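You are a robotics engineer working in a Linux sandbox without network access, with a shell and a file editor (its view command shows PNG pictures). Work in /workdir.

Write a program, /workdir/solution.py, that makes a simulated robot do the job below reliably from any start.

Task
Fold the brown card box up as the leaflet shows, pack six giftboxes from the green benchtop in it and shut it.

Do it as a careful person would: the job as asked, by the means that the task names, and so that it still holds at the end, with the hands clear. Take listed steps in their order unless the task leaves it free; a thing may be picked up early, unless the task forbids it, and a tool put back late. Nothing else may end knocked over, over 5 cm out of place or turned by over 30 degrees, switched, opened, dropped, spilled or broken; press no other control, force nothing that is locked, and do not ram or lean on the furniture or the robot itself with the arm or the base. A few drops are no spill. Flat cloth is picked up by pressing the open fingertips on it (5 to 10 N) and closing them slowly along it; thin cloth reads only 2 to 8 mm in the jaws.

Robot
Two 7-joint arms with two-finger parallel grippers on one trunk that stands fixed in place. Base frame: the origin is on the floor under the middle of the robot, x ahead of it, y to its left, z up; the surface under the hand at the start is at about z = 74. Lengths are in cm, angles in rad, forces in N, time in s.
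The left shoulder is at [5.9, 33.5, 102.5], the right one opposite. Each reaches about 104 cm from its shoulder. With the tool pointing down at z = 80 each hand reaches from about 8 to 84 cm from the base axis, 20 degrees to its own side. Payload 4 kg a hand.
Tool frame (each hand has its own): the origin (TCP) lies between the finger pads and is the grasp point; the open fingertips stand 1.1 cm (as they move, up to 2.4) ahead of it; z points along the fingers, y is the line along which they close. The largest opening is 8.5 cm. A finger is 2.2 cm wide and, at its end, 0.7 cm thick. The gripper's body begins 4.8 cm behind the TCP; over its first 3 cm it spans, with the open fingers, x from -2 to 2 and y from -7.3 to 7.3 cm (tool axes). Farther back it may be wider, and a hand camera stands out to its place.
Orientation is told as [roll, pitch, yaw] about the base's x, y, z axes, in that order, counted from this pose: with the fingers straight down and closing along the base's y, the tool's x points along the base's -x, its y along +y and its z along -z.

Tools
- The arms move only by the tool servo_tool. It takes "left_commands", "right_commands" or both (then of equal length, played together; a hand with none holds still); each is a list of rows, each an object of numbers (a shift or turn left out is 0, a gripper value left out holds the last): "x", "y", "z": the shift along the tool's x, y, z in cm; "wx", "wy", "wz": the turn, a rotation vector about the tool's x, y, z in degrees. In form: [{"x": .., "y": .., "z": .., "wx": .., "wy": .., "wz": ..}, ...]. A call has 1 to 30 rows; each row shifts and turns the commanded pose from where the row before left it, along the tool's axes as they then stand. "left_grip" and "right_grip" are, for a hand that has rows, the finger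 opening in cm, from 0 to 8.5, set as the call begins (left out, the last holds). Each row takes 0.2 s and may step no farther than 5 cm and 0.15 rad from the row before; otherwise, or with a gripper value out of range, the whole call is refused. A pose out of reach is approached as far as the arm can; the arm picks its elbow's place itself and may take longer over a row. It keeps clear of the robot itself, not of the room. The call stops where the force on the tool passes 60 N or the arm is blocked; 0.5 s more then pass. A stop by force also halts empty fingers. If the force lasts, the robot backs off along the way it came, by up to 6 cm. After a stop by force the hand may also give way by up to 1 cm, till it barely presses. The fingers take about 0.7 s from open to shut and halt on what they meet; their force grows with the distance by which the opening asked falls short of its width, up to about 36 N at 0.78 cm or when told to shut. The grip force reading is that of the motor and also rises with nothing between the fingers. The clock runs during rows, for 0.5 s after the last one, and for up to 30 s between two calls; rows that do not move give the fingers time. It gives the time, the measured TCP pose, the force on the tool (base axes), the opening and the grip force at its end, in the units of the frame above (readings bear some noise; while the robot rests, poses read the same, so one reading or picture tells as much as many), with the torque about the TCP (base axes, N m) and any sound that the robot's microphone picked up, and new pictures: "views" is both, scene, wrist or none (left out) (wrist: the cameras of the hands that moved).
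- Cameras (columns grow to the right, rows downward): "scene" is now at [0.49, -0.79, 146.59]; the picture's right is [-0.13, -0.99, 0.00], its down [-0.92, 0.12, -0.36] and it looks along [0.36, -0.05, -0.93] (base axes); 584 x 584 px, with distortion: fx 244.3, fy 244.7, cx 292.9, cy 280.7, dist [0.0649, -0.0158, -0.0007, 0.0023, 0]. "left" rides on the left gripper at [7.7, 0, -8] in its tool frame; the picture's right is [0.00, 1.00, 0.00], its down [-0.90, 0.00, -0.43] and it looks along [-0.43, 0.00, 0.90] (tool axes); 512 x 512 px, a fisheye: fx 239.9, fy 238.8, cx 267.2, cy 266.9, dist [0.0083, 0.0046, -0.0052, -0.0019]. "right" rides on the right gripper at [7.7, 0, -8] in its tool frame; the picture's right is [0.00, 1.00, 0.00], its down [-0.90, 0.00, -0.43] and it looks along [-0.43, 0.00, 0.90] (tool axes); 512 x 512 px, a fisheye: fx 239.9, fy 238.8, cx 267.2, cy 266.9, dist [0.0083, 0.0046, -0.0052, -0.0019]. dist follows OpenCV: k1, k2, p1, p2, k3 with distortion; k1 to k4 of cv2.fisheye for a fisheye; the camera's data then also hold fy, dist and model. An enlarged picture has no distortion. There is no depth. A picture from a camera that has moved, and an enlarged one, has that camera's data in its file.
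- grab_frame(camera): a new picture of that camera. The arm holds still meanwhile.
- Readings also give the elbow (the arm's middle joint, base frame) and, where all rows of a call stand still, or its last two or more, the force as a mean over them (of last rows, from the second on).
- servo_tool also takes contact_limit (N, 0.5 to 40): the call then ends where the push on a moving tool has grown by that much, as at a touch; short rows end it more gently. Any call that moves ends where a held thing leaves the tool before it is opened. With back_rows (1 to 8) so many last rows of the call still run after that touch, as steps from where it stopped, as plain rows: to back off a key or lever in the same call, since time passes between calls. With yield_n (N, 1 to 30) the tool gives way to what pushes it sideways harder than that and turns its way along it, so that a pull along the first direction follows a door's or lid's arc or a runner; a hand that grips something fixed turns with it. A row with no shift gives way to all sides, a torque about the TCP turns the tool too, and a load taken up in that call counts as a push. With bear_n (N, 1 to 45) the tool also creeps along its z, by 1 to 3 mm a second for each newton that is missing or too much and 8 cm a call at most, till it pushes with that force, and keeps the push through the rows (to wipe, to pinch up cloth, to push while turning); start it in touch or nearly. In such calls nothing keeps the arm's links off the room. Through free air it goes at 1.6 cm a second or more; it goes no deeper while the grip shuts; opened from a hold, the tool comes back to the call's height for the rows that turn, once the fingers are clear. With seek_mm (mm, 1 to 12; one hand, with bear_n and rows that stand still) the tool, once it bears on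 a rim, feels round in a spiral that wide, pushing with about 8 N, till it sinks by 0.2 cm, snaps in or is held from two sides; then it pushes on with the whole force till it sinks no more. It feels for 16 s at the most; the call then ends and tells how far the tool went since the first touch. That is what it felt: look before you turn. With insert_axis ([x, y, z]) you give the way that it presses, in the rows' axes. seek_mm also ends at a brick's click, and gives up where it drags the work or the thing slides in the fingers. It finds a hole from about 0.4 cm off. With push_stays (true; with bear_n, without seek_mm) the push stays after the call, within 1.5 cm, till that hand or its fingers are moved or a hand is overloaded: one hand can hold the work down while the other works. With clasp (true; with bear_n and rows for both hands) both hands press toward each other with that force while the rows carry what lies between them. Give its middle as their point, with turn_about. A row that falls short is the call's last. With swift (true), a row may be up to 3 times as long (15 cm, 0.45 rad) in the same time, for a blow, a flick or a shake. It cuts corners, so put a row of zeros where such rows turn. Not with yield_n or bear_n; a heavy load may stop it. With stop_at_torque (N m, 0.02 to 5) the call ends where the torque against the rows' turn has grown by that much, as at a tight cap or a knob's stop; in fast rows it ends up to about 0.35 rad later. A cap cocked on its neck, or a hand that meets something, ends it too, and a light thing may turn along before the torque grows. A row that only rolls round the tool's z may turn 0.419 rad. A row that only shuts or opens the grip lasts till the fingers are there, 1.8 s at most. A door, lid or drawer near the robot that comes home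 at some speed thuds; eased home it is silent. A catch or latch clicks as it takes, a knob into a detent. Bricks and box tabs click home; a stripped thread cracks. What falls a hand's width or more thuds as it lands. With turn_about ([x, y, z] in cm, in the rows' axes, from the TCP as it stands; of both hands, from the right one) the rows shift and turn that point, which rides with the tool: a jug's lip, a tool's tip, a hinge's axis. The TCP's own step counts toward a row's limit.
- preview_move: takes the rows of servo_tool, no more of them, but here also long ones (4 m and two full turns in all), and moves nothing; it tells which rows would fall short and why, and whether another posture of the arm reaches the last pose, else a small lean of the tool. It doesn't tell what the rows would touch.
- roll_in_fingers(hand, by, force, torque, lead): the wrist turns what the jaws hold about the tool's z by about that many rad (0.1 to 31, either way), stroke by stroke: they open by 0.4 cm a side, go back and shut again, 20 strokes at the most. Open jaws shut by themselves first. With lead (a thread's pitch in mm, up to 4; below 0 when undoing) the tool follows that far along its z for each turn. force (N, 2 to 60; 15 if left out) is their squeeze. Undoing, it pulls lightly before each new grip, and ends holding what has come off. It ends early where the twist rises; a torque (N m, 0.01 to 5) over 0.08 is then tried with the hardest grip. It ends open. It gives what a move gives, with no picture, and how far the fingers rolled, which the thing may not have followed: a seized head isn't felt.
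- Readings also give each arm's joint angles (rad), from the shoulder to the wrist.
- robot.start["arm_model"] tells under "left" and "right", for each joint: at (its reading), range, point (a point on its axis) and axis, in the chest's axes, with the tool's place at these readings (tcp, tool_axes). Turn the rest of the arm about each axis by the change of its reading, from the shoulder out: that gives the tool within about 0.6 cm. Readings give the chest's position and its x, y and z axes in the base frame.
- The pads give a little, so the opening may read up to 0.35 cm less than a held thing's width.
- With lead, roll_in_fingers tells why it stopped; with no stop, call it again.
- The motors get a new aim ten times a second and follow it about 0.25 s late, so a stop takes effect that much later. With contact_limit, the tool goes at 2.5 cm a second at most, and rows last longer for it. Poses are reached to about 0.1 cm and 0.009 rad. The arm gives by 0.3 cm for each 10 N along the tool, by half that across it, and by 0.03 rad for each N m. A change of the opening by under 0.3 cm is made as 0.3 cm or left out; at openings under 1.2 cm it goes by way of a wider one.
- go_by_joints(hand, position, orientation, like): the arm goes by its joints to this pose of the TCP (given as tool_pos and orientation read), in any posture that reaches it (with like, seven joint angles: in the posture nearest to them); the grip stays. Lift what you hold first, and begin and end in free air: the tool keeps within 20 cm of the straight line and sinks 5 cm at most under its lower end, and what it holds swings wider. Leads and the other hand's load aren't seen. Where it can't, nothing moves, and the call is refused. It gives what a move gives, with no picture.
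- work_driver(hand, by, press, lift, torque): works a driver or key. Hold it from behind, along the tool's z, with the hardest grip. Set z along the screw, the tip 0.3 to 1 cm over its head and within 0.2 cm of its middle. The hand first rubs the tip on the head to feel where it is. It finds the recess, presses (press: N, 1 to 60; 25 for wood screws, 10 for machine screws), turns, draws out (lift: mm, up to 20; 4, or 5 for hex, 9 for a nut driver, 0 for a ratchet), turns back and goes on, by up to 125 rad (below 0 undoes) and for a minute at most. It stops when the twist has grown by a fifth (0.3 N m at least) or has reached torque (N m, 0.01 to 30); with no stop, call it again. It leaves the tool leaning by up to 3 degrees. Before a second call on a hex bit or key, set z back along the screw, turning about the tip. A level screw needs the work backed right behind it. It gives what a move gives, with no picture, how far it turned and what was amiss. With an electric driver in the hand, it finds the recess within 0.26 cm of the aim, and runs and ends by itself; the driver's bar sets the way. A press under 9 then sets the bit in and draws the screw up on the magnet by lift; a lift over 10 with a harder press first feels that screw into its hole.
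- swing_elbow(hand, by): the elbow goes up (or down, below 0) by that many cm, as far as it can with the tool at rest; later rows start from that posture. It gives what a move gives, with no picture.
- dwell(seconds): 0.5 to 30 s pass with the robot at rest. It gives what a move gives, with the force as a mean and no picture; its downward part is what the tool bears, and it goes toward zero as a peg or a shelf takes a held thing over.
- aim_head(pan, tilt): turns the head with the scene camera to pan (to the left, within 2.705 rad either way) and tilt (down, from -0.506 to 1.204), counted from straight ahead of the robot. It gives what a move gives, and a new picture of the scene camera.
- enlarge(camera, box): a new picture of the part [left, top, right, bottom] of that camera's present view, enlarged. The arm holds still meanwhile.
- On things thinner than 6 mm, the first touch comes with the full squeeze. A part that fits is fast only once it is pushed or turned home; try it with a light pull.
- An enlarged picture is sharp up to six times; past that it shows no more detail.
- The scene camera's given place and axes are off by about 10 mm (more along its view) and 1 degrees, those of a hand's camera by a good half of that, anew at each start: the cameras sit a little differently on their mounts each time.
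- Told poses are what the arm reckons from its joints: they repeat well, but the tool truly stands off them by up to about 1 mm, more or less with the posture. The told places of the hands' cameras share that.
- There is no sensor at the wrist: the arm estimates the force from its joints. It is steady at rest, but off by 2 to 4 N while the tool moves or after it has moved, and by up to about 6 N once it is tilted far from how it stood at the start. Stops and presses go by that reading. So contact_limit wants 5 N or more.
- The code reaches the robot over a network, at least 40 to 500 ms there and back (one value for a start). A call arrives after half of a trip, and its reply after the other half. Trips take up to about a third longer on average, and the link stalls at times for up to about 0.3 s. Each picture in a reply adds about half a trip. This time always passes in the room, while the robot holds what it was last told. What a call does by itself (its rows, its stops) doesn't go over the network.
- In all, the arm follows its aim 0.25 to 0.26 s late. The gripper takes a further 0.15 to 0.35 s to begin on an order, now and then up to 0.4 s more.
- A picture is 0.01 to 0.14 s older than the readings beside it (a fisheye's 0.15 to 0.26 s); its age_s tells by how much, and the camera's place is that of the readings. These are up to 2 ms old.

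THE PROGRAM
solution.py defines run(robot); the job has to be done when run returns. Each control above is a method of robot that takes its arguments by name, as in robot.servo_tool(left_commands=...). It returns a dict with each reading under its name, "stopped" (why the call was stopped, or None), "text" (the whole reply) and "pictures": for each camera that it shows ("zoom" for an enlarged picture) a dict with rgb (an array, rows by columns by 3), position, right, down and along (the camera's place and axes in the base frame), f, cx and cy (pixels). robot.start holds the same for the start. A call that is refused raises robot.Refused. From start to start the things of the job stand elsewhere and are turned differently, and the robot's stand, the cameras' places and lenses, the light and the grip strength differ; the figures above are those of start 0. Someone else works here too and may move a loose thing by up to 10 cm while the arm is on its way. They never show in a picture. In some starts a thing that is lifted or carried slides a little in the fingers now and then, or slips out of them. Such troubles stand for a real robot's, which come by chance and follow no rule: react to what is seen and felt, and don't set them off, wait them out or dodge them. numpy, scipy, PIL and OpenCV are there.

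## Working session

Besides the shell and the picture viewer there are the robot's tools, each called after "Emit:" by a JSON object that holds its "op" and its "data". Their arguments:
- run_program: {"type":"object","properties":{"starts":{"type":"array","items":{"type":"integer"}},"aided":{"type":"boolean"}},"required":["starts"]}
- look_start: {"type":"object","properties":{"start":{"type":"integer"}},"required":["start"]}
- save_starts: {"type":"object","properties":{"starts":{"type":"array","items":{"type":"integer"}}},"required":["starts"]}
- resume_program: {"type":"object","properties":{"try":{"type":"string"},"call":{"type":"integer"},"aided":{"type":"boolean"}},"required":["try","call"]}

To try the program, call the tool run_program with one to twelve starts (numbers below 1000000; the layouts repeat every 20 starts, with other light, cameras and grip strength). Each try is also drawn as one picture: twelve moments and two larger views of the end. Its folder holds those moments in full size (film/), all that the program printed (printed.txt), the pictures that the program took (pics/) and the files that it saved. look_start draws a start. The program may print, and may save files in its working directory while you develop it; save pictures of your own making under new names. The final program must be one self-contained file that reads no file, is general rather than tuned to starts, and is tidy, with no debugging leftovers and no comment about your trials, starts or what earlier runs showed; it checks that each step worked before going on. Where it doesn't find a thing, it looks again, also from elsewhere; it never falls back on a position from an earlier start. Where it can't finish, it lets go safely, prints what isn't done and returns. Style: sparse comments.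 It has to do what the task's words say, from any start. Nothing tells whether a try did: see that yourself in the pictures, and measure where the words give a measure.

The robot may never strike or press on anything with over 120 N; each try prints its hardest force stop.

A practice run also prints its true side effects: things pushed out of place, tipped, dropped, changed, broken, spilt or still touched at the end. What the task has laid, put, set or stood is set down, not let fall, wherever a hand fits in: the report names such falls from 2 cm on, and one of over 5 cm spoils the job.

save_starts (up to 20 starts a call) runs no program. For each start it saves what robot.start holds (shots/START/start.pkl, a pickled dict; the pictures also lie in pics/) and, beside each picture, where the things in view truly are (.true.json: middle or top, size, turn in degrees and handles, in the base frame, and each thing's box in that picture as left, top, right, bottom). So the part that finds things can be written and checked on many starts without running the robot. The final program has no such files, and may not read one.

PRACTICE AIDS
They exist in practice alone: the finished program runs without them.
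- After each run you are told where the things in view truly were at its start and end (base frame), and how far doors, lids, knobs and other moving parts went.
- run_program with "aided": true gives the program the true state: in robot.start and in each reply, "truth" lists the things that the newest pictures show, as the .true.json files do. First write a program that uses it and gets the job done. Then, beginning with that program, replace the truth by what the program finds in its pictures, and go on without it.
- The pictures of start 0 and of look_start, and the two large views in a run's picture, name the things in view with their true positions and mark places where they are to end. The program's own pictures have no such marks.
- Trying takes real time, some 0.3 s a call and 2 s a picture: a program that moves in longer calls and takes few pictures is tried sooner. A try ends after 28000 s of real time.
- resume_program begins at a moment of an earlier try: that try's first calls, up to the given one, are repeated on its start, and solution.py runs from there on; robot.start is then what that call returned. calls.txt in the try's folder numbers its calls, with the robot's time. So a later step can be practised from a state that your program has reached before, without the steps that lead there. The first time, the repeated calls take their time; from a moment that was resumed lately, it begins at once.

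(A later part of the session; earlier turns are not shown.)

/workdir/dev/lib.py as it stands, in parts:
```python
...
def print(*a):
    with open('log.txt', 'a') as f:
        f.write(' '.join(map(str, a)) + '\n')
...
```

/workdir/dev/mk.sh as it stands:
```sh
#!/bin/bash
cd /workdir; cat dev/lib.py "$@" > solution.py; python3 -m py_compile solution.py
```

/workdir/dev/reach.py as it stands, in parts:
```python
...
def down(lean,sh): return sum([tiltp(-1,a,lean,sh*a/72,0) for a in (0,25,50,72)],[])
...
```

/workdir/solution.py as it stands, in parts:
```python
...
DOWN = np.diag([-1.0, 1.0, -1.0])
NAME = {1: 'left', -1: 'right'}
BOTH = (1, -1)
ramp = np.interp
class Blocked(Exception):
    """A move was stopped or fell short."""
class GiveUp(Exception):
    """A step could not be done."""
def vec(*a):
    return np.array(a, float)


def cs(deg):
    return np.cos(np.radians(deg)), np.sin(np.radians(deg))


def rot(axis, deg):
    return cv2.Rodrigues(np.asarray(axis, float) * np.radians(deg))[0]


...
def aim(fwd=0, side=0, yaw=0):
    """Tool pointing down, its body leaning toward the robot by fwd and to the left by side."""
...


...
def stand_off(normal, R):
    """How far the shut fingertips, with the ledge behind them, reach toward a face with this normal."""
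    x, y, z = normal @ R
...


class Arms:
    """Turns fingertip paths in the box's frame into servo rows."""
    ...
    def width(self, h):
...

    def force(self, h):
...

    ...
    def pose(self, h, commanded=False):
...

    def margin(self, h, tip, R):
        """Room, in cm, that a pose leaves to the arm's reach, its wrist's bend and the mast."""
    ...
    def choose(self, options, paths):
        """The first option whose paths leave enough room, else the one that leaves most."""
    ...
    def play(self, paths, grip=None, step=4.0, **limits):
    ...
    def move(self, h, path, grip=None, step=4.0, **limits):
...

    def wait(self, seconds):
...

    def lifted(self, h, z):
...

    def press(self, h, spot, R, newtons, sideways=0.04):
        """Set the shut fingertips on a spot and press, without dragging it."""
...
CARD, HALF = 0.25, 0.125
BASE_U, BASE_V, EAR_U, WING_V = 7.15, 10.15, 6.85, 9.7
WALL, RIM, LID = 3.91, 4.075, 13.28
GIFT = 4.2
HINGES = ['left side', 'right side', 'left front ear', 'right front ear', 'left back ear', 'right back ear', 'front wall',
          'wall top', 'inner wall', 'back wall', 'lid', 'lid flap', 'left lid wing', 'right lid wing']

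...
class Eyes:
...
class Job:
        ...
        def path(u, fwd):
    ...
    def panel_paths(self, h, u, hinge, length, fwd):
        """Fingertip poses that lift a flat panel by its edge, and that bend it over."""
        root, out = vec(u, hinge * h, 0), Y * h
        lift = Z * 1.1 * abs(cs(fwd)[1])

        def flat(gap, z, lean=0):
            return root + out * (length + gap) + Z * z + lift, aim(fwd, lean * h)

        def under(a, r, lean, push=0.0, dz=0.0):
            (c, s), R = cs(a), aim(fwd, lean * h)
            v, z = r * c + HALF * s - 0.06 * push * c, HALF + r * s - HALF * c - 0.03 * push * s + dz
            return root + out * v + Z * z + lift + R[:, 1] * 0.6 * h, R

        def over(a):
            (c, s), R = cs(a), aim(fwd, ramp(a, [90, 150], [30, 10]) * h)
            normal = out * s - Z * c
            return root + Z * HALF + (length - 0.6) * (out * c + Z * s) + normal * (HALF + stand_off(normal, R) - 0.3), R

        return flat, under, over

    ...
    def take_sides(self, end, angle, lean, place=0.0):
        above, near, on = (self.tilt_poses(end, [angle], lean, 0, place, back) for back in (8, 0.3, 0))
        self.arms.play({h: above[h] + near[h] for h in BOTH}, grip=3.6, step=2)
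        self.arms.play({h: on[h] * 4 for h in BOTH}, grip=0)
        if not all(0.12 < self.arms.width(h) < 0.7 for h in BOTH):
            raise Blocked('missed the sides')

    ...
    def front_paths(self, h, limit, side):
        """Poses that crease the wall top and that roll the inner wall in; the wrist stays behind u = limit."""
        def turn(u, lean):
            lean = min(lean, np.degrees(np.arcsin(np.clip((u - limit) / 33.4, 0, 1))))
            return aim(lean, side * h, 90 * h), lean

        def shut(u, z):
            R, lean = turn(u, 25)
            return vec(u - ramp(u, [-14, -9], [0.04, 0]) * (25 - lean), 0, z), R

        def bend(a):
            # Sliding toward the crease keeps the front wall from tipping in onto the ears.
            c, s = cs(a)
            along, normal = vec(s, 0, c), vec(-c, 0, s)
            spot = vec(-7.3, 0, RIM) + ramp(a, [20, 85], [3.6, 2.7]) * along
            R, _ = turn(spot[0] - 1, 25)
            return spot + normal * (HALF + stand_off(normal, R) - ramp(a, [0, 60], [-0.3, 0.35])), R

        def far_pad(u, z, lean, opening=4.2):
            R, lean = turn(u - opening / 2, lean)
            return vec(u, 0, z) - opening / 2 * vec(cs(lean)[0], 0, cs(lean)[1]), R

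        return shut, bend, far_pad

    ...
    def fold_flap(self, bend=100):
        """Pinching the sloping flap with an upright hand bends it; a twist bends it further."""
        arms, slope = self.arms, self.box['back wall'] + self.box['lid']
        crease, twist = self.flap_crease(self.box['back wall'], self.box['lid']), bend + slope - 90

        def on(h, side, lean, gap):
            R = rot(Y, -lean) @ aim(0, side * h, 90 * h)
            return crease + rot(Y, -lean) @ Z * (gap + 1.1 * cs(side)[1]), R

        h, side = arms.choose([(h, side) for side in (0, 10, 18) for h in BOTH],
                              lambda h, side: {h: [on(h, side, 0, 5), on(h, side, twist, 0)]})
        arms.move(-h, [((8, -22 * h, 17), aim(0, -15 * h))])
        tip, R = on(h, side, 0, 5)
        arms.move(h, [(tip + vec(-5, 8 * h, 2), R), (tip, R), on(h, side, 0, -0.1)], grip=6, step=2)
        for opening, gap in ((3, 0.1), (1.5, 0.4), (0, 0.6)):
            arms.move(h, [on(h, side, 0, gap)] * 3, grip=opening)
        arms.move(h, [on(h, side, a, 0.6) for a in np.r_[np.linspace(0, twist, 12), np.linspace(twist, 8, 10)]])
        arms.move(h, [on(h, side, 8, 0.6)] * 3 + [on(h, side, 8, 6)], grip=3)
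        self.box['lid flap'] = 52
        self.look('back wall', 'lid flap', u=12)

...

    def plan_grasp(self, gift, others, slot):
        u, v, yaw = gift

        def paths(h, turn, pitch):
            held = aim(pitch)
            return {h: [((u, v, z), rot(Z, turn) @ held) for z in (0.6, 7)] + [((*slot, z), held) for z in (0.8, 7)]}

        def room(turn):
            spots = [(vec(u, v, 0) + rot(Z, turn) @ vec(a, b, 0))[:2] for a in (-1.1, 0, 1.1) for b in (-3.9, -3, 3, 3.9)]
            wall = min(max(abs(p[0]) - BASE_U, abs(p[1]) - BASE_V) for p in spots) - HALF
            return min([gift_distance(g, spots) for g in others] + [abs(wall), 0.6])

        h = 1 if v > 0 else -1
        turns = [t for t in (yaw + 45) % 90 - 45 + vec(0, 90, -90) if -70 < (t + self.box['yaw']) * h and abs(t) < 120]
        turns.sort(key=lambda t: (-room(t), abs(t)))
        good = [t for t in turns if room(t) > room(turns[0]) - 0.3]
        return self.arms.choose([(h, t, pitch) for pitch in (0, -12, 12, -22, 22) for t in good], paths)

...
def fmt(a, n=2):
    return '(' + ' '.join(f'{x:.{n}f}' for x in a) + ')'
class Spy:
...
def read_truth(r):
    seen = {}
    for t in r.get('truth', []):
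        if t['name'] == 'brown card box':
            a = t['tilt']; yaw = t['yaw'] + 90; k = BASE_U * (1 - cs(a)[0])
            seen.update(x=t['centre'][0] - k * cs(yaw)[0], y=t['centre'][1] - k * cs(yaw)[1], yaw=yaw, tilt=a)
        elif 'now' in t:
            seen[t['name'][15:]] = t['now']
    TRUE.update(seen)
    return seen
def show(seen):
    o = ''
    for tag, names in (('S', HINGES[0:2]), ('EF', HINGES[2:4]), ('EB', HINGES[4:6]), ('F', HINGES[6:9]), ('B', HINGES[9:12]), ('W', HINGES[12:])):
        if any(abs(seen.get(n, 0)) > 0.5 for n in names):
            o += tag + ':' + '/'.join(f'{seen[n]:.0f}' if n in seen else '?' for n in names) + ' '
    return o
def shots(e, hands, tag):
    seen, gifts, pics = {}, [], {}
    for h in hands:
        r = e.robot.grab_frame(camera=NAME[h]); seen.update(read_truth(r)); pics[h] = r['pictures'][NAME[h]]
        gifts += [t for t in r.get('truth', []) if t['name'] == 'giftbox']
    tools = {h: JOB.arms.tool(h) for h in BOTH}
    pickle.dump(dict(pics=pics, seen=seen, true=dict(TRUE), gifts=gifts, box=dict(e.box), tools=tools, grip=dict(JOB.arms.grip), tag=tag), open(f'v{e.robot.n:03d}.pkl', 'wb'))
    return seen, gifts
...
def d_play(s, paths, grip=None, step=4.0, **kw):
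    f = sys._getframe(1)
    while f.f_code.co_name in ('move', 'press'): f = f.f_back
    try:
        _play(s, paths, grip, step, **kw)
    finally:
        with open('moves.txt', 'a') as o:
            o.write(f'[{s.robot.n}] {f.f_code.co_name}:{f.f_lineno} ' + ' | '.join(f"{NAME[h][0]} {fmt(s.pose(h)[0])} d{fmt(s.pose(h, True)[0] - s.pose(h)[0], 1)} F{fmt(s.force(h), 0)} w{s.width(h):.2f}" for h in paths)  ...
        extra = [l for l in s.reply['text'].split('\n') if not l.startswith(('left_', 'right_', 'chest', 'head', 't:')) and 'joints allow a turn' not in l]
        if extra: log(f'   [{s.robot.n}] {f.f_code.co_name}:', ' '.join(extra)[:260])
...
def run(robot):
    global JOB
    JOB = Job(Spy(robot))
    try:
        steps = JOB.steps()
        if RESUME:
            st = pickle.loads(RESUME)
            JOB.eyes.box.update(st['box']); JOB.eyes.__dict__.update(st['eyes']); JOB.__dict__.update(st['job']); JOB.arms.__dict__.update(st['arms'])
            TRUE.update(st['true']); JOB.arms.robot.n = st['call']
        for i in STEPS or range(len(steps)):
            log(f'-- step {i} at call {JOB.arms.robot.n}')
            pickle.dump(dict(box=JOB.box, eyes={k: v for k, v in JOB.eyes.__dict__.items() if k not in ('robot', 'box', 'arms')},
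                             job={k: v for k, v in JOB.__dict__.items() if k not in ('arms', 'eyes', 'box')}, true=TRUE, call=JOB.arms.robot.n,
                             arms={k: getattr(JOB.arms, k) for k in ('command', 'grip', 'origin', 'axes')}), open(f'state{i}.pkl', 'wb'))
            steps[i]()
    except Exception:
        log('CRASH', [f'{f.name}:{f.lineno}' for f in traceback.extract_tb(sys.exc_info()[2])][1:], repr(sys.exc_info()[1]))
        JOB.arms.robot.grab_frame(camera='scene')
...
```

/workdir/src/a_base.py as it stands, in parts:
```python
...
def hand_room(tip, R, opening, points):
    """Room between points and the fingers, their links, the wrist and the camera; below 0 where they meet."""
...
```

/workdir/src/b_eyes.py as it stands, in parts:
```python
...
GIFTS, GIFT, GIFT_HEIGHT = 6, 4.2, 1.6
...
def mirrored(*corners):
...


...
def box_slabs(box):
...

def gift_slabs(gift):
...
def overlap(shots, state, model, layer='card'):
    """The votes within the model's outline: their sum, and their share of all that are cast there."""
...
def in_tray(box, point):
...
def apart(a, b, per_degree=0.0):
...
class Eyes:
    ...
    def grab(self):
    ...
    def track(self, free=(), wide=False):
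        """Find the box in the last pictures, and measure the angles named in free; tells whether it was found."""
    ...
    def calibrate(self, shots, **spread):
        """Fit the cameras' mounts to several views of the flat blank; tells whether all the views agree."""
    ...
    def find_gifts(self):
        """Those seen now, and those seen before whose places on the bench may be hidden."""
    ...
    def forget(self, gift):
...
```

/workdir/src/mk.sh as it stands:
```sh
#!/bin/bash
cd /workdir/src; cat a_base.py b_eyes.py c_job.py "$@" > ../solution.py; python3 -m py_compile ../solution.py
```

```bash
cd /workdir/src && cat > c_job.py <<'E'


TRIES = 4
SLOTS = [(u, v) for u in (3.1, -2.4) for v in (5.9, 0, -5.9)]
FOOTPRINT = vec(*[(u, v) for u in (-2.1, 0, 2.1) for v in (-2.1, 0, 2.1)], *mirrored((-1.1, 3.4), (1.1, 3.4)))


class Job:
    def __init__(self, robot):
        self.arms, self.eyes = Arms(robot), Eyes(robot)
        self.box = self.eyes.box
        self.holder = self.home = None
        self.set_frame()

    # Looking and holding

    def set_frame(self):
        self.arms.origin = vec(self.box['x'], self.box['y'], self.box['z'])
        self.arms.axes = rot(Z, self.box['yaw'])

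    def local(self, points):
        return (points - self.arms.origin) @ self.arms.axes

    def place(self, gift):
        u, v, _ = self.local(vec(gift['x'], gift['y'], gift['z']))
        return u, v, gift['yaw'] - self.box['yaw']

    def clearance(self, spots, gifts):
        """Room between spots (u, v) and these giftboxes."""
        room = 9.0
        for u, v, yaw in map(self.place, gifts):
            out = np.abs((np.asarray(spots) - (u, v)) @ rot(Z, yaw)[:2, :2]) - GIFT / 2
            room = min(room, out.max(1).min())
        return room

    def headroom(self):
        return max(10, max(s[..., 2].max() for s in box_slabs(self.box)) - self.box['z'] + 1.5)

    def park(self, hands, u, higher=0):
        z = self.headroom()

        def perch(h, u, fwd):
            return {h: [(vec(u, 15 * h, z + 2 + higher), aim(fwd, 12 * h))]}

        options = [(u - nearer, fwd) for nearer in (0, 4, 8) for fwd in (0, 10)]
        self.arms.play({h: [self.arms.lifted(h, z)] + 3 * perch(*self.arms.choose(
            [(h, *option) for option in options], perch))[h] for h in hands})

    def look(self, *free, u):
        self.holder = None
        for higher in (0, 10, 20):
            self.park(BOTH, u, higher)
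            self.eyes.grab()
            if self.eyes.track(free, wide=higher > 0):
                self.set_frame()
                return self.eyes.find_gifts()
        raise GiveUp('the box is not to be seen')

    def glance(self):
        """Make sure, from where the hands are, that the box is still in its place."""
        before = dict(self.box)
        self.eyes.grab()
        found = self.eyes.track()
        self.set_frame()
        if not found or apart(self.box, before, 0.2) > 1.5:
            raise Blocked('the box has moved')

    def hold(self, h, u, v, fwd=0, newtons=34):
        R, z = aim(fwd, 20 * h), self.headroom()
        self.arms.move(h, [self.arms.lifted(h, z), ((u, v, z), R)], grip=0)
        self.holder = h
        self.arms.press(h, (u, v, CARD), R, newtons)
        self.glance()

    def retreat(self):
        """Let go of the card and draw back, the hand that holds the box down last."""
        arms = self.arms
        for h in sorted(BOTH, key=lambda h: h == self.holder):
            tip, R = arms.pose(h)
            if tip[2] < self.headroom():
                grip = min(arms.width(h) + 1.5, 8.5) if arms.width(h) > arms.grip[h] + 0.1 else None
                with suppress(Blocked):
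                    arms.move(h, [(tip, R)] * 4 + [(tip - 7 * R[:, 2], R)], grip=grip, step=1.5)

    def view(self, u, v, z, fwd, side, yaw):
        with suppress(Blocked):
            self.arms.play({h: [((u, v * h, z), aim(fwd, side * h, yaw * h))] * 3 for h in BOTH}, grip=0)
        return self.eyes.grab()

    def survey(self):
        """Measure the blank, the bench's height, and how the cameras sit on the hands."""
        arms, eyes = self.arms, self.eyes
        if self.home is None and not eyes.track(wide=True):
            self.view(0, 18, 30, 0, 0, 0)
            if not eyes.track(wide=True):
                raise Blocked('no blank in view')
        self.set_frame()
        self.home = arms.origin
        views = [self.view(10, 14, 13, 12, 25, -25), self.view(2, 13, 13, 0, 5, 70), self.view(8, 14, 16, 0, 12, 0)]
        if not (eyes.track() and eyes.calibrate(sum(views, []), z=1)):
            raise Blocked('the views disagree')
        self.set_frame()
        heights = []
        for h in BOTH:
            R = aim(0, 15 * h)
            arms.move(h, [((1, 6 * h, 10), R)])
            heights.append(arms.press(h, (1, 6 * h, CARD), R, 12))
            self.park([h], 8)
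        self.box['z'] += np.mean(heights) - 0.2
        eyes.calibrate(sum(views, []))
        self.set_frame()
        self.home = arms.origin
        for eyes.shots in views:
            eyes.find_gifts()

    # Sides and wings

    def panel_paths(self, h, u, hinge, length, fwd):
        """Fingertip poses that lift a flat panel by its edge, and that bend it over."""
        root, out = vec(u, hinge * h, 0), Y * h
        lift = Z * 1.1 * abs(cs(fwd)[1])

        def flat(gap, z, lean=0):
            return root + out * (length + gap) + Z * z + lift, aim(fwd, lean * h)

        def under(a, r, lean, push=0.0, dz=0.0):
            (c, s), R = cs(a), aim(fwd, lean * h)
            v, z = r * c + HALF * s - 0.06 * push * c, HALF + r * s - HALF * c - 0.03 * push * s + dz
            return root + out * v + Z * z + lift + R[:, 1] * 0.6 * h, R

        def over(a):
            (c, s), R = cs(a), aim(fwd, ramp(a, [90, 150], [30, 10]) * h)
            normal, spot = out * s - Z * c, root + Z * HALF + (length - 0.6) * (out * c + Z * s)
            return spot + normal * (HALF + stand_off(normal, R) - 0.3), R

        return flat, under, over

    def raise_panel(self, h, name, places, hinge, length, top):
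        def paths(u, fwd):
            flat, under, over = self.panel_paths(h, u, hinge, length, fwd)
            return {h: [flat(2.3, 0), flat(1.5, 0, 20), under(45, length, 30), over(top)],
                    -h: [((u, -3.5 * h, 0), aim(fwd, -20 * h))]}

        def room(u):
            spots = [(u + du, (hinge + length + dv) * h) for du in (-1.2, 0, 1.2) for dv in (0, 1.2, 2.4, 3.6)]
            return min(self.clearance(spots, self.eyes.gifts), 0.5)

        arms, places = self.arms, sorted(places, key=room, reverse=True)
        u, fwd = arms.choose([(u, fwd) for fwd in (0, -10, 10) for u in places], paths)
        flat, under, over = self.panel_paths(h, u, hinge, length, fwd)
        self.hold(-h, u, -3.5 * h, fwd, 42)
        if self.box[name] < 15:
            # Coming down over the card and sliding out moves any giftbox that lies too close.
            arms.move(h, [flat(-1.2, self.headroom()), flat(-1.2, 2.5)], grip=0)
            arms.move(h, [flat(-1.2, 0.75), flat(2.3, 0.75), flat(1.2, 0.75)], step=0.8)
            arms.move(h, [flat(1.05, -0.15), flat(-0.8, -0.15)], step=0.4)
            arms.move(h, [under(a, length - 0.1, ramp(a, [8, 30], [0, 20]), 21, ramp(a, [0, 20, 60], [-0.1, -0.15, -0.3]))
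                          for a in np.linspace(2, 60, 29)])
            arms.move(h, [under(42, length + 0.1, 20), flat(1.55, 1.6, 20), flat(1.35, 0.38, 20)], step=0.7)
        else:
            arms.move(h, [flat(1.55, self.headroom(), 20), flat(1.55, 2.5, 20), flat(1.35, 0.38, 20)], grip=0, step=2)
        arms.move(h, [flat(0.25, 0.38, 20)] + [
            under(a, length - 0.6, ramp(a, [20, 45], [20, 30]), dz=ramp(a, [20, 60], [-0.45, -0.3]))
            for a in range(24, 61, 4)], step=0.4)
        # A crease springs back a long way, and less after it has been held.
        arms.move(h, [over(a) for a in np.linspace(70, top, 18)])
        arms.wait(8)
        tip, R = over(75)
        arms.move(h, [over(a) for a in np.linspace(top, 75, 12)] + [(tip + 1.5 * h * Y, R)])
        self.box[name] = 90

    def raise_side(self, h):
        self.raise_panel(h, NAME[h] + ' side', (0, 1.5, -1.5, 3, -3, 4.5, -4.5), BASE_V, 3.9, 153)
        self.box.update({NAME[h] + ' front ear': -18, NAME[h] + ' back ear': -18})

    def raise_wing(self, h):
        self.raise_panel(h, NAME[h] + ' lid wing', (17.5, 19, 16, 20.5), WING_V, 3.0, 155)

    # Ears

    def fold_ear(self, h, end, top=160):
        def sweep(a, inward, z=0.65):
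            c, s = cs(a)
            along, normal = vec(end * c, -h * s, 0), vec(end * s, h * c, 0)
            tip = vec(end * EAR_U, 10.2 * h, z) + 3.2 * along + (HALF + 1.1 * abs(s) + 1.3 * abs(c)) * normal
            return tip, aim(0, -h * max(inward, ramp(a, [90, 140], [0, 8])))

        arms = self.arms
        inward, = arms.choose([(0,), (8,), (14,)], lambda lean: {h: [sweep(a, lean) for a in (-24, 30, 90)]})
        entry, R = vec(5.5 * end, (12.5 + 3.5 * cs(inward)[1]) * h, 0.65), sweep(-24, inward)[1]
        arms.move(h, [arms.lifted(h, 6.5), (entry + 6 * Z, R), (entry + 2 * Z, R)], grip=0, step=2.5)
        arms.move(h, [(entry, R)] + [sweep(a, inward) for a in np.linspace(-24, top, 22)], step=0.8)
        arms.wait(5)
        arms.move(h, [sweep(a, inward) for a in np.linspace(top, 65, 12)[1:]] + [sweep(65, inward, 6.5)], step=1.5)

    def fold_ears(self, h):
        self.hold(-h, 0, -3.5 * h)
        for end, name in ((1, ' back ear'), (-1, ' front ear')):
            if self.box[NAME[h] + name] < 80:
                self.fold_ear(h, end)
                self.box[NAME[h] + name] = 90

    # Tilting the box by its sides, so that the bench bends a crease

    def tilt_poses(self, end, angles, lean, shifts, place=0.0, back=0.0):
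        pivot, R = vec(end * BASE_U, 0, HALF), aim(end * lean)
        grasp = vec(place, 0, 1.3 if lean < 42 else 1.9) - back * R[:, 2] - pivot
        return {h: [(pivot + rot(Y, end * a) @ grasp + vec(shift, h * BASE_V, -ramp(a, [0, 15], [0, 0.2])),
                     rot(Y, end * a) @ R) for a, shift in zip(angles, np.broadcast_to(shifts, len(angles)))]
                for h in BOTH}

    def take_sides(self, end, angle, lean, place=0.0):
        above, near, on = (self.tilt_poses(end, [angle], lean, 0, place, back) for back in (8, 0.3, 0))
        self.arms.play({h: above[h] * 3 for h in BOTH}, grip=3.6)
        self.glance()
        self.arms.play(near, step=1, contact_limit=15)
        self.arms.play({h: on[h] * 4 for h in BOTH}, grip=0)
        if not all(0.12 < self.arms.width(h) < 0.7 for h in BOTH):
            raise Blocked('missed the sides')

    def swing(self, paths):
        """Carry the box along both hands' paths; if that is stopped, take it back the way it came."""
        try:
            self.arms.play(paths, carrying=True)
        except Blocked:
            reached = np.argmin([np.linalg.norm(tip - self.arms.pose(1)[0]) for tip, _ in paths[1]])
            self.arms.play({h: path[reached::-1] for h, path in paths.items()})
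            raise

    def leave_sides(self, end, angle, lean, shift, place=0.0):
        above, near = (self.tilt_poses(end, [angle], lean, shift, place, back) for back in (8, 0.3))
        self.arms.play({h: near[h] * 3 for h in BOTH}, grip=3)
        self.arms.play(above, step=2)
        self.box['x'], self.box['y'] = (self.arms.origin + self.arms.axes[:, 0] * shift)[:2]
        self.set_frame()

    def lift_front(self, top=72):
        def paths(lean, shift, count=5):
            angles = np.linspace(0, top, count)
            return self.tilt_poses(-1, angles, lean, shift * (angles / top) ** 1.5)

        lean, shift = self.arms.choose([(a, s) for a in (30, 20, 40, 10, 50) for s in (8, 4, 12, 0)], paths)
        self.take_sides(-1, 0, lean)
        self.swing(paths(lean, shift, 20))
        self.arms.wait(8)
        self.arms.play({h: path[::-1] for h, path in paths(lean, shift, 20).items()})
        self.leave_sides(-1, 0, lean, 0)
        self.box.update({'front wall': 36, 'left side': 89, 'right side': 89})

    # The double front wall

    def front_paths(self, h, limit, side):
        """Poses that crease the wall top and that roll the inner wall in; the wrist stays behind u = limit."""
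        def turn(u, lean):
            lean = min(lean, np.degrees(np.arcsin(np.clip((u - limit) / 33.4, 0, 1))))
            return aim(lean, side * h, 90 * h), lean

        def shut(u, z):
            R, lean = turn(u, 25)
            return vec(u - ramp(u, [-14, -9], [0.04, 0]) * (25 - lean), 0, z), R

        def bend(a):
            # Sliding toward the crease keeps the front wall from tipping in onto the ears.
            c, s = cs(a)
            along, normal = vec(s, 0, c), vec(-c, 0, s)
            spot = vec(-7.3, 0, RIM) + ramp(a, [20, 85], [3.6, 2.7]) * along
            R, _ = turn(spot[0] - 1, 25)
            return spot + normal * (HALF + stand_off(normal, R) - ramp(a, [0, 60], [-0.3, 0.35])), R

        def far_pad(u, z, lean, opening=4.2):
            R, lean = turn(u - opening / 2, lean)
            return vec(u, 0, z) - opening / 2 * vec(cs(lean)[0], 0, cs(lean)[1]), R

        return shut, bend, far_pad

    def lock_front(self):
        def paths(h, limit, side):
            shut, bend, far_pad = self.front_paths(h, limit, side)
            return {h: [shut(-16.5, 2.6), shut(-16.5, 9), shut(-8.3, 6.9), far_pad(-10, 9, 30), far_pad(-5, 5, 30)],
                    -h: [((4, -3 * h, 0), aim(-15, -20 * h))]}

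        arms = self.arms
        h, limit, side = arms.choose(
            [(h, limit, side) for limit in (-31, -27, -24, -21) for side in (0, -8, 8) for h in BOTH], paths)
        shut, bend, far_pad = self.front_paths(h, limit, side)
        self.hold(-h, 4, -3 * h, -15, 36)

        arms.move(h, [((-8, 10 * h, 13), shut(-16.5, 9)[1]), shut(-12, 12)], grip=0)
        if self.box['front wall'] < 68:
            arms.heard = ''
            arms.move(h, [shut(-16.5, 10), shut(-16.5, 2.6)])
            arms.move(h, [shut(*spot) for spot in ((-14.3, 2.8), (-12.8, 4), (-11.2, 5.2), (-9.9, 6.1))], step=0.5)
            arms.move(h, [bend(a) for a in range(0, 91, 3)], step=0.5)
            arms.wait(8)
            arms.move(h, [bend(a) for a in np.linspace(90, 40, 9)[1:]] + [shut(-7.5, 8.5), shut(-10.5, 9.5)], step=0.8)

        arms.move(h, [far_pad(-10.3, 9.5, 30), far_pad(-10, 6.6, 30)], grip=4.2, step=1.5)
        arms.move(h, [far_pad(u, z, 30) for u, z in ((-7.5, 6.6), (-5.2, 5.8), (-4.2, 5.05), (-3.85, 4.3))], step=0.4)
        arms.move(h, [far_pad(-3.75, 3.2, 25)], step=0.3)
        arms.move(h, [far_pad(-4.2, 2.3, 0, 3.3)], grip=3.3, step=0.3)
        self.box.update({'front wall': 90, 'wall top': 90, 'inner wall': 90})
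        self.pinch_front(h, side, far_pad)

        R = aim(0, side * h, 90 * h)
        for v in (0, 5 * h, 0):
            if arms.heard.count('click') < 2:
                arms.move(h, [((-6.5, v, 6.5), R)] * 3 + [((-6.5, v, 4.8), R)], grip=0)
                arms.move(h, [((-6.5, v, 2.8), R)] * 3, step=0.15)
                arms.move(h, [((-6.5, v, 7), R)], step=0.5)
        if arms.heard.count('click') < 2:
            raise Blocked('the tabs did not click')

    def pinch_front(self, h, side, far_pad):
        """The tabs only scrape over the base if the inner wall is pinched at its foot and eased up."""
        arms, R = self.arms, aim(0, side * h, 90 * h)
        for _ in range(3):
            arms.move(h, [far_pad(-4.6, 1.5, -4, 2.9), far_pad(-4.6, 0.4, -4, 2.9)], grip=2.9, step=0.3)
            for opening, lean, z in ((1.9, 0, 0.55), (1.3, 5, 0.65), (0, 9, 0.8)):
                tip = (-7.3 + max(opening, 0.9) / 2, 0, z)
                arms.move(h, [(tip, aim(lean, side * h, 90 * h))] * 4, grip=opening, step=0.3)
            if arms.width(h) < 1.25:
                break
        arms.move(h, [((-6.7, 0, 0.8), R)] * 3, grip=1.3)
        arms.move(h, [((-6.7, 0, 0.9), R)] * 3 + [((-6.8, 0, 7), R)], grip=2.5, step=1)

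    # Back wall and lid flap

    def raise_back(self, top=88, stay=47):
        """Tilting the tray up bends the back wall, and leaves the lid flat on the bench for its wings."""
        begin = self.box['tilt'] if self.box['tilt'] > 8 else 0

        def paths(lean, shift, place, count=6):
            angles = np.linspace(begin, top, count)
            return self.tilt_poses(1, angles, lean, shift * np.minimum((angles - begin) / 50, 1), place)

        # The further the hands end up leaning, the further they must keep from whatever stands behind the blank.
        ahead = -self.local(self.home)[0]
        options = [(lean, shift - ahead, place) for shift in (-8, -12, -16, -19) for lean in (35, 45, 25, 15)
                   for place in (1, 3) if shift + 33.4 * cs(top - lean)[1] < 20]
        lean, shift, place = self.arms.choose(options, paths)
        self.take_sides(1, begin, lean, place)
        self.swing(paths(lean, shift, place, 20))
        self.arms.wait(8)
        self.arms.play(self.tilt_poses(1, np.linspace(top, stay, 12), lean, shift, place))
        self.leave_sides(1, stay, lean, shift, place)
        self.box.update({'tilt': 43, 'back wall': 43})

    def lower_tray(self):
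        arms, angle, home = self.arms, self.box['tilt'], self.local(self.home)[0]

        def later(shift, h):
            return {k: [(tip + X * shift, R) for tip, R in path] for k, path in self.shut_reach(h).items()}

        shift, _ = arms.choose([(home + s, h) for s in (0, -2, -4, -5.5, -7) for h in BOTH], later)

        def paths(lean, place, count=4):
            shares = np.linspace(0, 1, count)
            return self.tilt_poses(1, angle * (1 - shares), lean, shift * np.minimum(1.2 * shares, 1), place)

        lean, place = arms.choose([(lean, place) for lean in (25, 35, 15, 5) for place in (1, 3)], paths)
        self.take_sides(1, angle, lean, place)
        self.swing(paths(lean, place, 16))
        self.leave_sides(1, 0, lean, shift, place)
        self.box['tilt'] = 0

    def flap_crease(self, back, lid=0.0):
        return vec(BASE_U, 0, HALF) + sum(n * vec(cs(a)[0], 0, cs(a)[1]) for n, a in ((WALL, back), (LID, back + lid)))

    def fold_flap(self, bend=100):
        """Pinching the sloping flap with an upright hand bends it; a twist bends it further."""
        arms, crease = self.arms, self.flap_crease(self.box['back wall'], self.box['lid'])
        twist = bend + self.box['back wall'] + self.box['lid'] - 90

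        def on(h, side, lean, gap):
            R = rot(Y, -lean) @ aim(0, side * h, 90 * h)
            return crease + rot(Y, -lean) @ Z * (gap + 1.1 * cs(side)[1]), R

        h, side = arms.choose([(h, side) for side in (0, 10, 18) for h in BOTH],
                              lambda h, side: {h: [on(h, side, 0, 5), on(h, side, twist, 0)]})
        arms.move(-h, [((8, -22 * h, 17), aim(0, -15 * h))])
        tip, R = on(h, side, 0, 5)
        arms.move(h, [(tip + vec(-5, 8 * h, 2), R)] + [(tip, R)] * 3, grip=6, step=2)
        self.glance()
        arms.move(h, [on(h, side, 0, -0.1)], step=1.5)
        for opening, gap in ((3, 0.1), (1.5, 0.4), (0, 0.6)):
            arms.move(h, [on(h, side, 0, gap)] * 3, grip=opening)
        arms.move(h, [on(h, side, a, 0.6) for a in np.r_[np.linspace(0, twist, 12), np.linspace(twist, 8, 10)]])
        arms.move(h, [on(h, side, 8, 0.6)] * 3 + [on(h, side, 8, 6)], grip=3)
        self.box['lid flap'] = 52

    # Packing

    def plan_grasp(self, gift):
        """The room that the best grasp has, its hand, turn and pitch, and the slot to go to."""
        u, v, yaw = self.place(gift)
        h, others = 1 if v > 0 else -1, [g for g in self.eyes.gifts if apart(g, gift) > 2]
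        slot = max(sorted(SLOTS, key=lambda s: -s[1] * h), key=lambda s: min(self.clearance(FOOTPRINT + s, others), 0))
        slabs = box_slabs(self.box) + [s for g in others for s in gift_slabs(g)]
        points = self.local(np.vstack([s.reshape(-1, 3) for s in slabs]))
        points = points[points[:, 2] > 0.6]

        def paths(turn, pitch):
            R = rot(Z, turn) @ aim(pitch)
            return {h: [((u, v, z), R) for z in (0.6, 5, 9)] + [((min(u, slot[0]), v, 5), R), ((*slot, 0.8), aim(pitch))]}

        def room(turn, pitch):
            return min(0.5, *(hand_room(vec(*tip), R, GIFT + 1.1, points) for tip, R in paths(turn, pitch)[h][:4]))

        least = ramp(gift['x'], [45, 70], [-50, -15])  # the wrist's roll ends here
        turns = sorted((t for t in yaw % 90 + vec(-180, -90, 0, 90) if least < (t + self.box['yaw']) * h < 150), key=abs)
        rooms = {(turn, pitch): room(turn, pitch) for pitch in (0, -12, 12, -22, 22) for turn in turns}
        turn, pitch = self.arms.choose([o for o in rooms if rooms[o] > max(rooms.values()) - 0.25], paths)
        return rooms[turn, pitch], h, turn, pitch, slot

    def drag_out(self, gift):
        """Slide a giftbox away from the box, to where the hand fits round it."""
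        u, v, _ = self.place(gift)
        h = 1 if v > 0 else -1
        R = aim(0, 25 * h)
        self.arms.move(h, [((u, v, self.headroom()), R)], grip=0)
        self.arms.press(h, (u, v, GIFT_HEIGHT), R, 8)
        tip, R = self.arms.pose(h, True)
        self.arms.move(h, [(tip + 4 * h * Y, R), (tip + 4 * h * Y + 4 * Z, R)], step=0.6)

    def pack_one(self, gift):
        arms, eyes = self.arms, self.eyes
        room, h, turn, pitch, slot = self.plan_grasp(gift)
        if room < 0 and not in_tray(self.box, (gift['x'], gift['y'])):
            return self.drag_out(gift)
        (u, v, yaw), held = self.place(gift), aim(pitch)
        R, depth = rot(Z, turn) @ held, 0.5 + 1.1 * abs(cs(pitch)[1])
        arms.move(h, [((u, v, self.headroom()), R)] + [((u, v, 7), R)] * 3, grip=GIFT + 1.1)
        self.glance()
        eyes.forget(gift)
        gift = min(eyes.find_gifts(), key=partial(apart, gift), default=None)
        if gift is None or np.hypot(*np.subtract(self.place(gift)[:2], (u, v))) > 1.5:
            raise Blocked('the giftbox has moved')
        u, v, seen_yaw = self.place(gift)
        R, z = rot(Z, turn + (seen_yaw - yaw + 45) % 90 - 45) @ held, gift['z'] - self.box['z'] + depth
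        arms.move(h, [((u, v, 4.5), R)])
        arms.move(h, [((u, v, z), R)], step=0.5, contact_limit=10)
        arms.move(h, [((u, v, z), R)] * 4, grip=GIFT - 0.3)
        if arms.width(h) < GIFT - 0.17:
            raise Blocked('missed the giftbox')
        eyes.forget(gift)
        try:
            self.carry(h, R, held, slot, depth)
        finally:
            if arms.width(h) > GIFT - 0.17:
                self.set_down(h, depth)

    def carry(self, h, R, held, slot, depth):
        """Take a giftbox round the lid's wing and just over the side, and line it up with its slot."""
        arms, z = self.arms, depth + RIM + 0.65
        u, v, _ = arms.pose(h)[0]
        arms.move(h, [((u, v, z), R)], step=1.2, carrying=True)
        arms.move(h, [((min(u, slot[0]), v, z), R)] + [((*slot, z), held)] * 3, step=2.5, carrying=True)
        self.eyes.grab()
        self.eyes.track()
        self.set_frame()
        tip, R = arms.pose(h)
        x, y, bottom = arms.origin + arms.axes @ (tip - depth * Z)
        guess = {'x': x, 'y': y, 'z': bottom, 'yaw': np.degrees(np.arctan2(*(arms.axes @ R)[:2, 1] * (-1, 1))), 'pitch': 0.0}
        gift, filled, _ = fit_gift([s for s in self.eyes.shots if s.hand == h], self.box, guess, z=0.2, pitch=4, yaw=1)
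        slid = self.local(vec(gift['x'], gift['y'], 0))[0] - tip[0] if filled > 0.4 else 0
        arms.move(h, [((slot[0] - slid, slot[1], z), held)], step=1.5, carrying=True)

    def set_down(self, h, depth):
        tip, R = self.arms.pose(h, True)
        with suppress(Blocked):
            self.arms.move(h, [((*tip[:2], depth), R)], step=0.4, carrying=True, contact_limit=8)
        tip = self.arms.pose(h)[0] + 0.1 * Z
        self.arms.move(h, [(tip, R)] * 3 + [(tip + 6 * Z, R)], grip=GIFT + 0.6, step=1.5)

    def pack(self):
        def astray(gift):
            if min(np.hypot(*np.subtract(self.place(gift)[:2], slot)) for slot in SLOTS) < 1.5:
                return False
            return not in_tray(self.box, (gift['x'], gift['y'])) or self.plan_grasp(gift)[0] > 0

        def order(gift):
            return not in_tray(self.box, (gift['x'], gift['y'])), -self.plan_grasp(gift)[0], abs(self.place(gift)[0] - 3)

        for _ in range(2 * GIFTS + TRIES):
            for u in (-6, 16, 4):
                if len(self.eyes.gifts) < GIFTS:
                    self.view(u, 22, self.headroom() + 4, 0, 5, 70)
                    self.eyes.find_gifts()
            gifts = list(filter(astray, self.eyes.gifts))
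            if not gifts:
                break
            try:
                self.pack_one(min(gifts, key=order))
            except Blocked:
                self.retreat()
            self.look(u=6)
        packed = sum(in_tray(self.box, (g['x'], g['y'])) for g in self.eyes.gifts)
        if packed < GIFTS:
            raise GiveUp(f'only {packed} giftboxes are in the box')

    # Shutting

    def shut_reach(self, h, fwd=20):
        return {h: [(vec(23.5, h, 8.3), aim(0, 25 * h)), (vec(20, 0, 12), aim(0, 18 * h)), (vec(10, -3 * h, 3), DOWN)],
                -h: [(vec(-7.8, -1.5 * h, 4), aim(fwd, -12 * h)), (vec(-11, -3 * h, 11), aim(12, -20 * h))]}

    def shut(self):
        arms = self.arms
        h, fwd = arms.choose([(h, fwd) for fwd in (20, 12) for h in BOTH], self.shut_reach)
        holding, tucking = aim(fwd, -12 * h), aim(12, -20 * h)
        lid, flap = self.box['lid'], self.box['lid flap']
        slope = min(self.box['back wall'] + lid, 140)

        def behind(a):
            back, R = min(a - lid, 90), aim(ramp(a, [60, 100], [0, -5]), 25 * h)
            c, s = cs(max(a, 90) - 90)
            return self.flap_crease(back, a - back) + 1.8 * vec(s, 0, -c) + HALF * vec(c, 0, s) + vec(1.1, h, 0), R

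        def on_flap(rise, bend, gap=0.0):
            c, s = cs(rise - bend)
            spot = self.flap_crease(90, 90 - rise) + 1.9 * vec(-c, 0, s) + (HALF + gap) * vec(s, 0, c)
            return spot + tucking[:, 0] * 1.1 - 3 * h * Y

        # One hand holds the tray by its front wall while the other swings the lid over.
        arms.move(-h, [((-7.7, -12 * h, self.headroom()), holding)] + [((-7.7, -1.5 * h, 7), holding)] * 3, grip=0)
        self.glance()
        arms.move(-h, [((-7.7, -1.5 * h, 4.8), holding)])
        arms.move(-h, [((-7.9, -1.5 * h, 3.1), holding)] * 2, step=0.2)
        self.holder = -h
        tip, R = behind(slope)
        arms.move(h, [(tip + vec(1.6, 5 * h, 10), R), (tip + vec(1.6, 0, 6), R), (tip + vec(1.6, 0, -0.3), R)], grip=0)
        arms.move(h, [behind(a) for a in np.linspace(slope, 152, 32)], step=1.2)

        # The first takes the lid over by its flap, and the other backs the box up.
        self.holder = None
        arms.move(-h, [((-7.9, -1.5 * h, 5), holding), ((-10.8, -3 * h, 6), tucking), ((-11, -3 * h, 11), tucking),
                       (on_flap(28, flap, 1.4), tucking)], step=2)
        arms.move(-h, [(on_flap(28, flap), tucking), (on_flap(25, flap + 4), tucking)], step=0.3)
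        tip, R = behind(152)
        arms.move(h, [(tip + vec(1, 0, 3), R), ((10.5, h, 14), R)])
        arms.move(h, [((10.5, -3 * h, 10), DOWN), ((10, -3 * h, 3), DOWN), ((8.6, -3 * h, 3), DOWN)], grip=8.5, step=1.5)

        # Only the flap's spring against the inner wall keeps the lid down.
        give = vec(0, 0, 0)
        for rise, bend in ((22, 66), (20, 77), (18, 87), (17, 95), (16.5, 101), (16, 102), (13, 102), (10.5, 100)):
            tip = on_flap(rise, bend) + give
            arms.move(-h, [(tip, tucking)] * 2, step=0.3)
            give = tip - arms.pose(-h)[0] + X * (arms.pose(h)[0][0] - BASE_U - HALF - 1.1)
        tip = arms.pose(-h)[0]
        arms.move(-h, [(tip + vec(-0.4, 0, 0.1), tucking), (tip + vec(-2, 0, 0.3), tucking)], step=0.15)
        arms.move(-h, [((-9, -2 * h, 10), tucking), ((-4, -2 * h, 10), tucking), ((-4, -2 * h, 7), tucking)], step=1.5)
        arms.move(-h, [((-4, -2 * h, 4.35), tucking)] * 3, step=0.3)
        arms.move(-h, [((-4, -2 * h, 9), tucking)], step=1.5)
        arms.move(h, [((11, -3 * h, 3.5), DOWN), ((11, -3 * h, 11), DOWN)], step=1.5)
        self.box.update({'back wall': 88, 'lid': 92, 'lid flap': 88})

    # The whole job

    def steps(self):
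        """What each step is for, what it does, the angles to be seen after it, and from which u they are seen."""
        yield 'find the blank', self.survey, {}, 8
        for h in BOTH:
            yield f'fold the {NAME[h]} side up', partial(self.raise_side, h), {NAME[h] + ' side': (79, 100)}, 6
        for h in BOTH:
            ears = {NAME[h] + end: (76, 125) for end in (' front ear', ' back ear')}
            yield f'fold the {NAME[h]} ears in', partial(self.fold_ears, h), ears, 6
        yield 'fold the front wall up', self.lift_front, {'front wall': (24, 100)}, 4
        yield 'lock the inner wall', self.lock_front, {'front wall': (80, 100)}, 6
        yield 'fold the back wall', self.raise_back, {'tilt': (25, 62)}, 16
        for h in BOTH:
            yield f'fold the {NAME[h]} wing in', partial(self.raise_wing, h), {NAME[h] + ' lid wing': (84, 115)}, 16
        yield 'set the tray down', self.lower_tray, {'tilt': (-9, 9), 'back wall': (20, 70)}, 12
        yield 'fold the flap in', self.fold_flap, {'back wall': (20, 70), 'lid flap': (38, 85)}, 12
        yield 'pack the giftboxes', self.pack, {'back wall': (20, 70)}, 10
        yield 'shut the lid', self.shut, {'back wall': (75, 100), 'lid': (80, 115)}, 4

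    def ensure(self, action, goal, u):
        for _ in range(TRIES):
            trouble = None
            try:
                action()
            except Blocked as error:
                trouble = error
                self.retreat()
            self.look(*goal, u=u)
            amiss = [name for name, (low, high) in goal.items() if not low <= self.box[name] <= high]
            if not trouble and not amiss:
                return
        raise GiveUp(trouble or f'the {amiss[0]} stands at {self.box[amiss[0]]:.0f} degrees')


def run(robot):
    job = Job(robot)
    steps = list(job.steps())
    try:
        while steps:
            job.ensure(*steps[0][1:])
            del steps[0]
    except (Blocked, GiveUp, robot.Refused) as trouble:
        with suppress(Blocked, robot.Refused):
            job.retreat()
            job.park(BOTH, 8)
        print(f'Not done ({trouble}):', ', '.join(step[0] for step in steps))
E
cat > dbg.py <<'E'


# ---- development hooks ----
import pickle, sys, traceback, time
def log(*a):
    with open('log.txt', 'a') as f:
        f.write(' '.join(map(str, a)) + '\n')
def fmt(a, n=2):
    return '(' + ' '.join(f'{x:.{n}f}' for x in a) + ')'
TRUE, SEEN, TGIFTS = {}, {}, {}
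class Spy:
    def __init__(s, robot):
        s.__dict__.update(robot=robot, n=0, start=robot.start, Refused=robot.Refused, last=robot.start)
        read_truth(robot.start)
    def __getattr__(s, name):
        def call(**kw):
            s.n += 1
            s.last = getattr(s.robot, name)(**kw)
            read_truth(s.last)
            return s.last
        return call
def read_truth(r):
    for t in r.get('truth', []):
        if t['name'] == 'brown card box':
            a = t['tilt']; yaw = t['yaw'] + 90; k = BASE_U * (1 - cs(a)[0])
            SEEN.update(x=t['centre'][0] - k * cs(yaw)[0], y=t['centre'][1] - k * cs(yaw)[1], yaw=yaw, tilt=a)
        elif 'now' in t:
            SEEN[t['name'][15:]] = t['now']
        elif t['name'] == 'giftbox':
            TGIFTS[tuple(t['centre'])] = t
    TRUE.update(SEEN)
GROUPS = (('T', ['tilt']), ('S', ['left side', 'right side']), ('EF', ['left front ear', 'right front ear']), ('EB', ['left back ear', 'right back ear']),
          ('F', ['front wall', 'wall top', 'inner wall']), ('B', ['back wall', 'lid', 'lid flap']), ('W', ['left lid wing', 'right lid wing']))
def show(seen):
    return ' '.join(tag + ':' + '/'.join(f'{seen[n]:.0f}' if n in seen else '?' for n in names) for tag, names in GROUPS if any(abs(seen.get(n, 0)) > 0.5 for n in names))
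def caller(skip):
    f = sys._getframe(2)
    while f.f_code.co_name in skip: f = f.f_back
    return f
_grab, _track, _find, _calib = Eyes.grab, Eyes.track, Eyes.find_gifts, Eyes.calibrate
def d_grab(e):
    SEEN.clear(); TGIFTS.clear(); return _grab(e)
def d_track(e, free=(), wide=False):
    before = dict(e.box); t0 = time.time(); ok = _track(e, free, wide); b = e.box; who = caller(()).f_code.co_name
    pickle.dump(dict(before=before, box=dict(b), seen=dict(SEEN), true=dict(TRUE), gifts=list(TGIFTS.values()), free=free, known=e.gifts), open(f'v{e.robot.n:03d}.pkl', 'wb'))
    o = f'[{e.robot.n}] {who} sh{overlap(e.shots, b, box_slabs)[1]:.2f}'; bad = not ok
    if apart(b, before, 0.2) > 0.7 and not wide: o += f" MOVED{fmt((vec(b['x'] - before['x'], b['y'] - before['y'], 0) @ rot(Z, b['yaw']))[:2], 1)}{b['yaw'] - before['yaw']:+.0f}"
    if 'x' in SEEN:
        d = vec(b['x'] - SEEN['x'], b['y'] - SEEN['y'], 0) @ rot(Z, b['yaw']); dy = b['yaw'] - SEEN['yaw']
        o += f' err{fmt(d[:2], 1)}{dy:+.1f}'; bad |= who != 'survey' and (np.abs(d).max() > 0.32 or abs(dy) > 1.5)
    o += ''.join(f" {n}={b[n]:.0f}" + (f"({SEEN[n]:.0f})" if n in SEEN else '') for n in free)
    bad |= any(abs(b[n] - SEEN.get(n, b[n])) > 6 for n in free)
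    log(('!' if bad else ' ') + o, '|' if free else '', show(SEEN) if free else '', '' if ok else 'LOST')
    return ok
def d_find(e):
    seen = _find(e); bad = []
    for g in seen if TGIFTS and caller(()).f_code.co_name != 'survey' else []:
        p = min(TGIFTS, key=lambda p: np.hypot(p[0] - g['x'], p[1] - g['y'])); d = np.hypot(p[0] - g['x'], p[1] - g['y'])
        if d > 1: bad.append(f"{d:.1f}@{fmt(JOB.place(g), 0)}")
    if bad or len(e.gifts) != 6: log(f'{"!" if bad else " "}[{e.robot.n}] gifts seen {len(seen)} known {len(e.gifts)} true {len(TGIFTS)}', *bad)
    return seen
def d_calib(e, shots, **spread):
    z = e.box['z']; ok = _calib(e, shots, **spread)
    log(f" calib {'' if ok else 'FAILED '}z {z:.2f}>{e.box['z']:.2f}", fmt([overlap([s], e.box, box_slabs)[1] for s in shots]) if spread else ''); return ok
Eyes.grab, Eyes.track, Eyes.find_gifts, Eyes.calibrate = d_grab, d_track, d_find, d_calib
_choose, _play, _retreat, _pack_one, _fit_gift = Arms.choose, Arms.play, Job.retreat, Job.pack_one, fit_gift
def d_choose(s, options, paths):
    o = _choose(s, options, paths)
    m = min(s.margin(h, *p) for h, path in paths(*o).items() for p in path)
    who = sys._getframe(1).f_code.co_name
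    if who not in ('park', 'plan_grasp', '<dictcomp>') and (o is not options[0] or m < 4): log(f'{"!" if m < 1 else " "}  {who} {fmt(o, 1)} room {m:.1f}')
    return o
def d_play(s, paths, grip=None, step=4.0, **kw):
    f = caller(('move', 'press', 'play', '_play')) if 0 else sys._getframe(1)
    while f.f_code.co_name in ('move', 'press'): f = f.f_back
    try:
        _play(s, paths, grip, step, **kw)
    finally:
        with open('moves.txt', 'a') as o:
            o.write(f'[{s.robot.n}] {f.f_code.co_name}:{f.f_lineno} ' + ' | '.join(f"{NAME[h][0]} {fmt(s.pose(h)[0])} d{fmt(s.pose(h, True)[0] - s.pose(h)[0], 1)} F{fmt(s.force(h), 0)} w{s.width(h):.2f}" for h in paths) + ' ' + str(s.reply.get('heard', '')) + '\n')
        extra = [l for l in s.reply['text'].split('\n') if not l.startswith(('left_', 'right_', 'chest', 'head', 't:')) and 'joints allow a turn' not in l]
        if extra and not (f.f_code.co_name == 'set_down' and 'as was asked' in extra[0]):
            log(f'{" " if "click" in extra[0] else "!"}  [{s.robot.n}] {f.f_code.co_name}:{f.f_lineno}', ' '.join(extra)[:200])
def d_retreat(j):
    if sys.exc_info()[1]: log('!RETREAT', [f'{f.name}:{f.lineno}' for f in traceback.extract_tb(sys.exc_info()[2]) if f.name not in ('move', 'd_play', 'play', 'check', 'ensure', 'd_pack_one')][-3:], str(sys.exc_info()[1])[:60])
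    _retreat(j)
def d_pack_one(j, g):
    r = j.plan_grasp(g); log(f'{"!" if r[0] < 0.3 else " "}  gift {fmt(j.place(g), 0)} room {r[0]:.1f} turn {r[2]:.0f} pitch {r[3]} slot {r[4]}'); _pack_one(j, g)
def fit_gift(shots, box, gift, others=(), **spread):
    out = _fit_gift(shots, box, gift, others, **spread)
    if spread:
        g = out[0]; t = min(TGIFTS, key=lambda p: abs(p[2] - g['z'] - 0.8) + np.hypot(p[0] - g['x'], p[1] - g['y']), default=None)
        loc = lambda x, y, z: fmt((vec(x - gift['x'], y - gift['y'], z - gift['z']) @ rot(Z, box['yaw'])), 1)
        log(f"   held {loc(g['x'], g['y'], g['z'])} p{g['pitch']:.0f} {out[1]:.2f}/{out[2]:.2f}", f"true {loc(t[0], t[1], t[2] - 0.8)} t{TGIFTS[t].get('tilt')}" if t else '')
    return out
Arms.choose, Arms.play, Job.retreat, Job.pack_one = d_choose, d_play, d_retreat, d_pack_one
def run(robot):
    global JOB
    JOB = Job(Spy(robot)); t0 = time.time()
    try:
        steps = list(JOB.steps())
        if RESUME:
            st = pickle.loads(RESUME)
            JOB.eyes.box.update(st['box']); JOB.eyes.gifts = st['gifts']; JOB.__dict__.update(st['job']); JOB.arms.__dict__.update(st['arms'])
            TRUE.update(st['true']); JOB.arms.robot.n = st['call']
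        for i in STEPS or range(len(steps)):
            log(f'-- step {i} at call {JOB.arms.robot.n}')
            pickle.dump(dict(box=JOB.box, gifts=JOB.eyes.gifts, job={k: v for k, v in JOB.__dict__.items() if k not in ('arms', 'eyes', 'box')}, true=TRUE, call=JOB.arms.robot.n,
                             arms={k: getattr(JOB.arms, k) for k in ('command', 'grip', 'origin', 'axes')}), open(f'state{i}.pkl', 'wb'))
            JOB.ensure(*steps[i][1:])
        log(f'!DONE {JOB.arms.robot.n} calls {time.time() - t0:.0f}s', show(TRUE))
    except Exception:
        log('!CRASH', [f'{f.name}:{f.lineno}' for f in traceback.extract_tb(sys.exc_info()[2])][1:], repr(sys.exc_info()[1]))
        JOB.arms.robot.grab_frame(camera='scene')
STEPS = RESUME = None
def peek(tag=''):
    JOB.eyes.grab(); log('!  peek', tag, show(SEEN))
E
./mk.sh dbg.py && python3 -m pyflakes ../solution.py 2>/dev/null | head; cat > ../dev/logs.sh <<'E'
#!/bin/bash
# flagged log lines of a run batch
cd /workdir; n=${1:-$(ls -d runs/* | tail -1 | cut -c6-8)}
for d in runs/${n}_*; do echo "== $d"; grep "^!\|MOVED" $d/log.txt | cut -c1-${2:-170} | tail -${3:-14}; done
E
```

```text
(no output)
```

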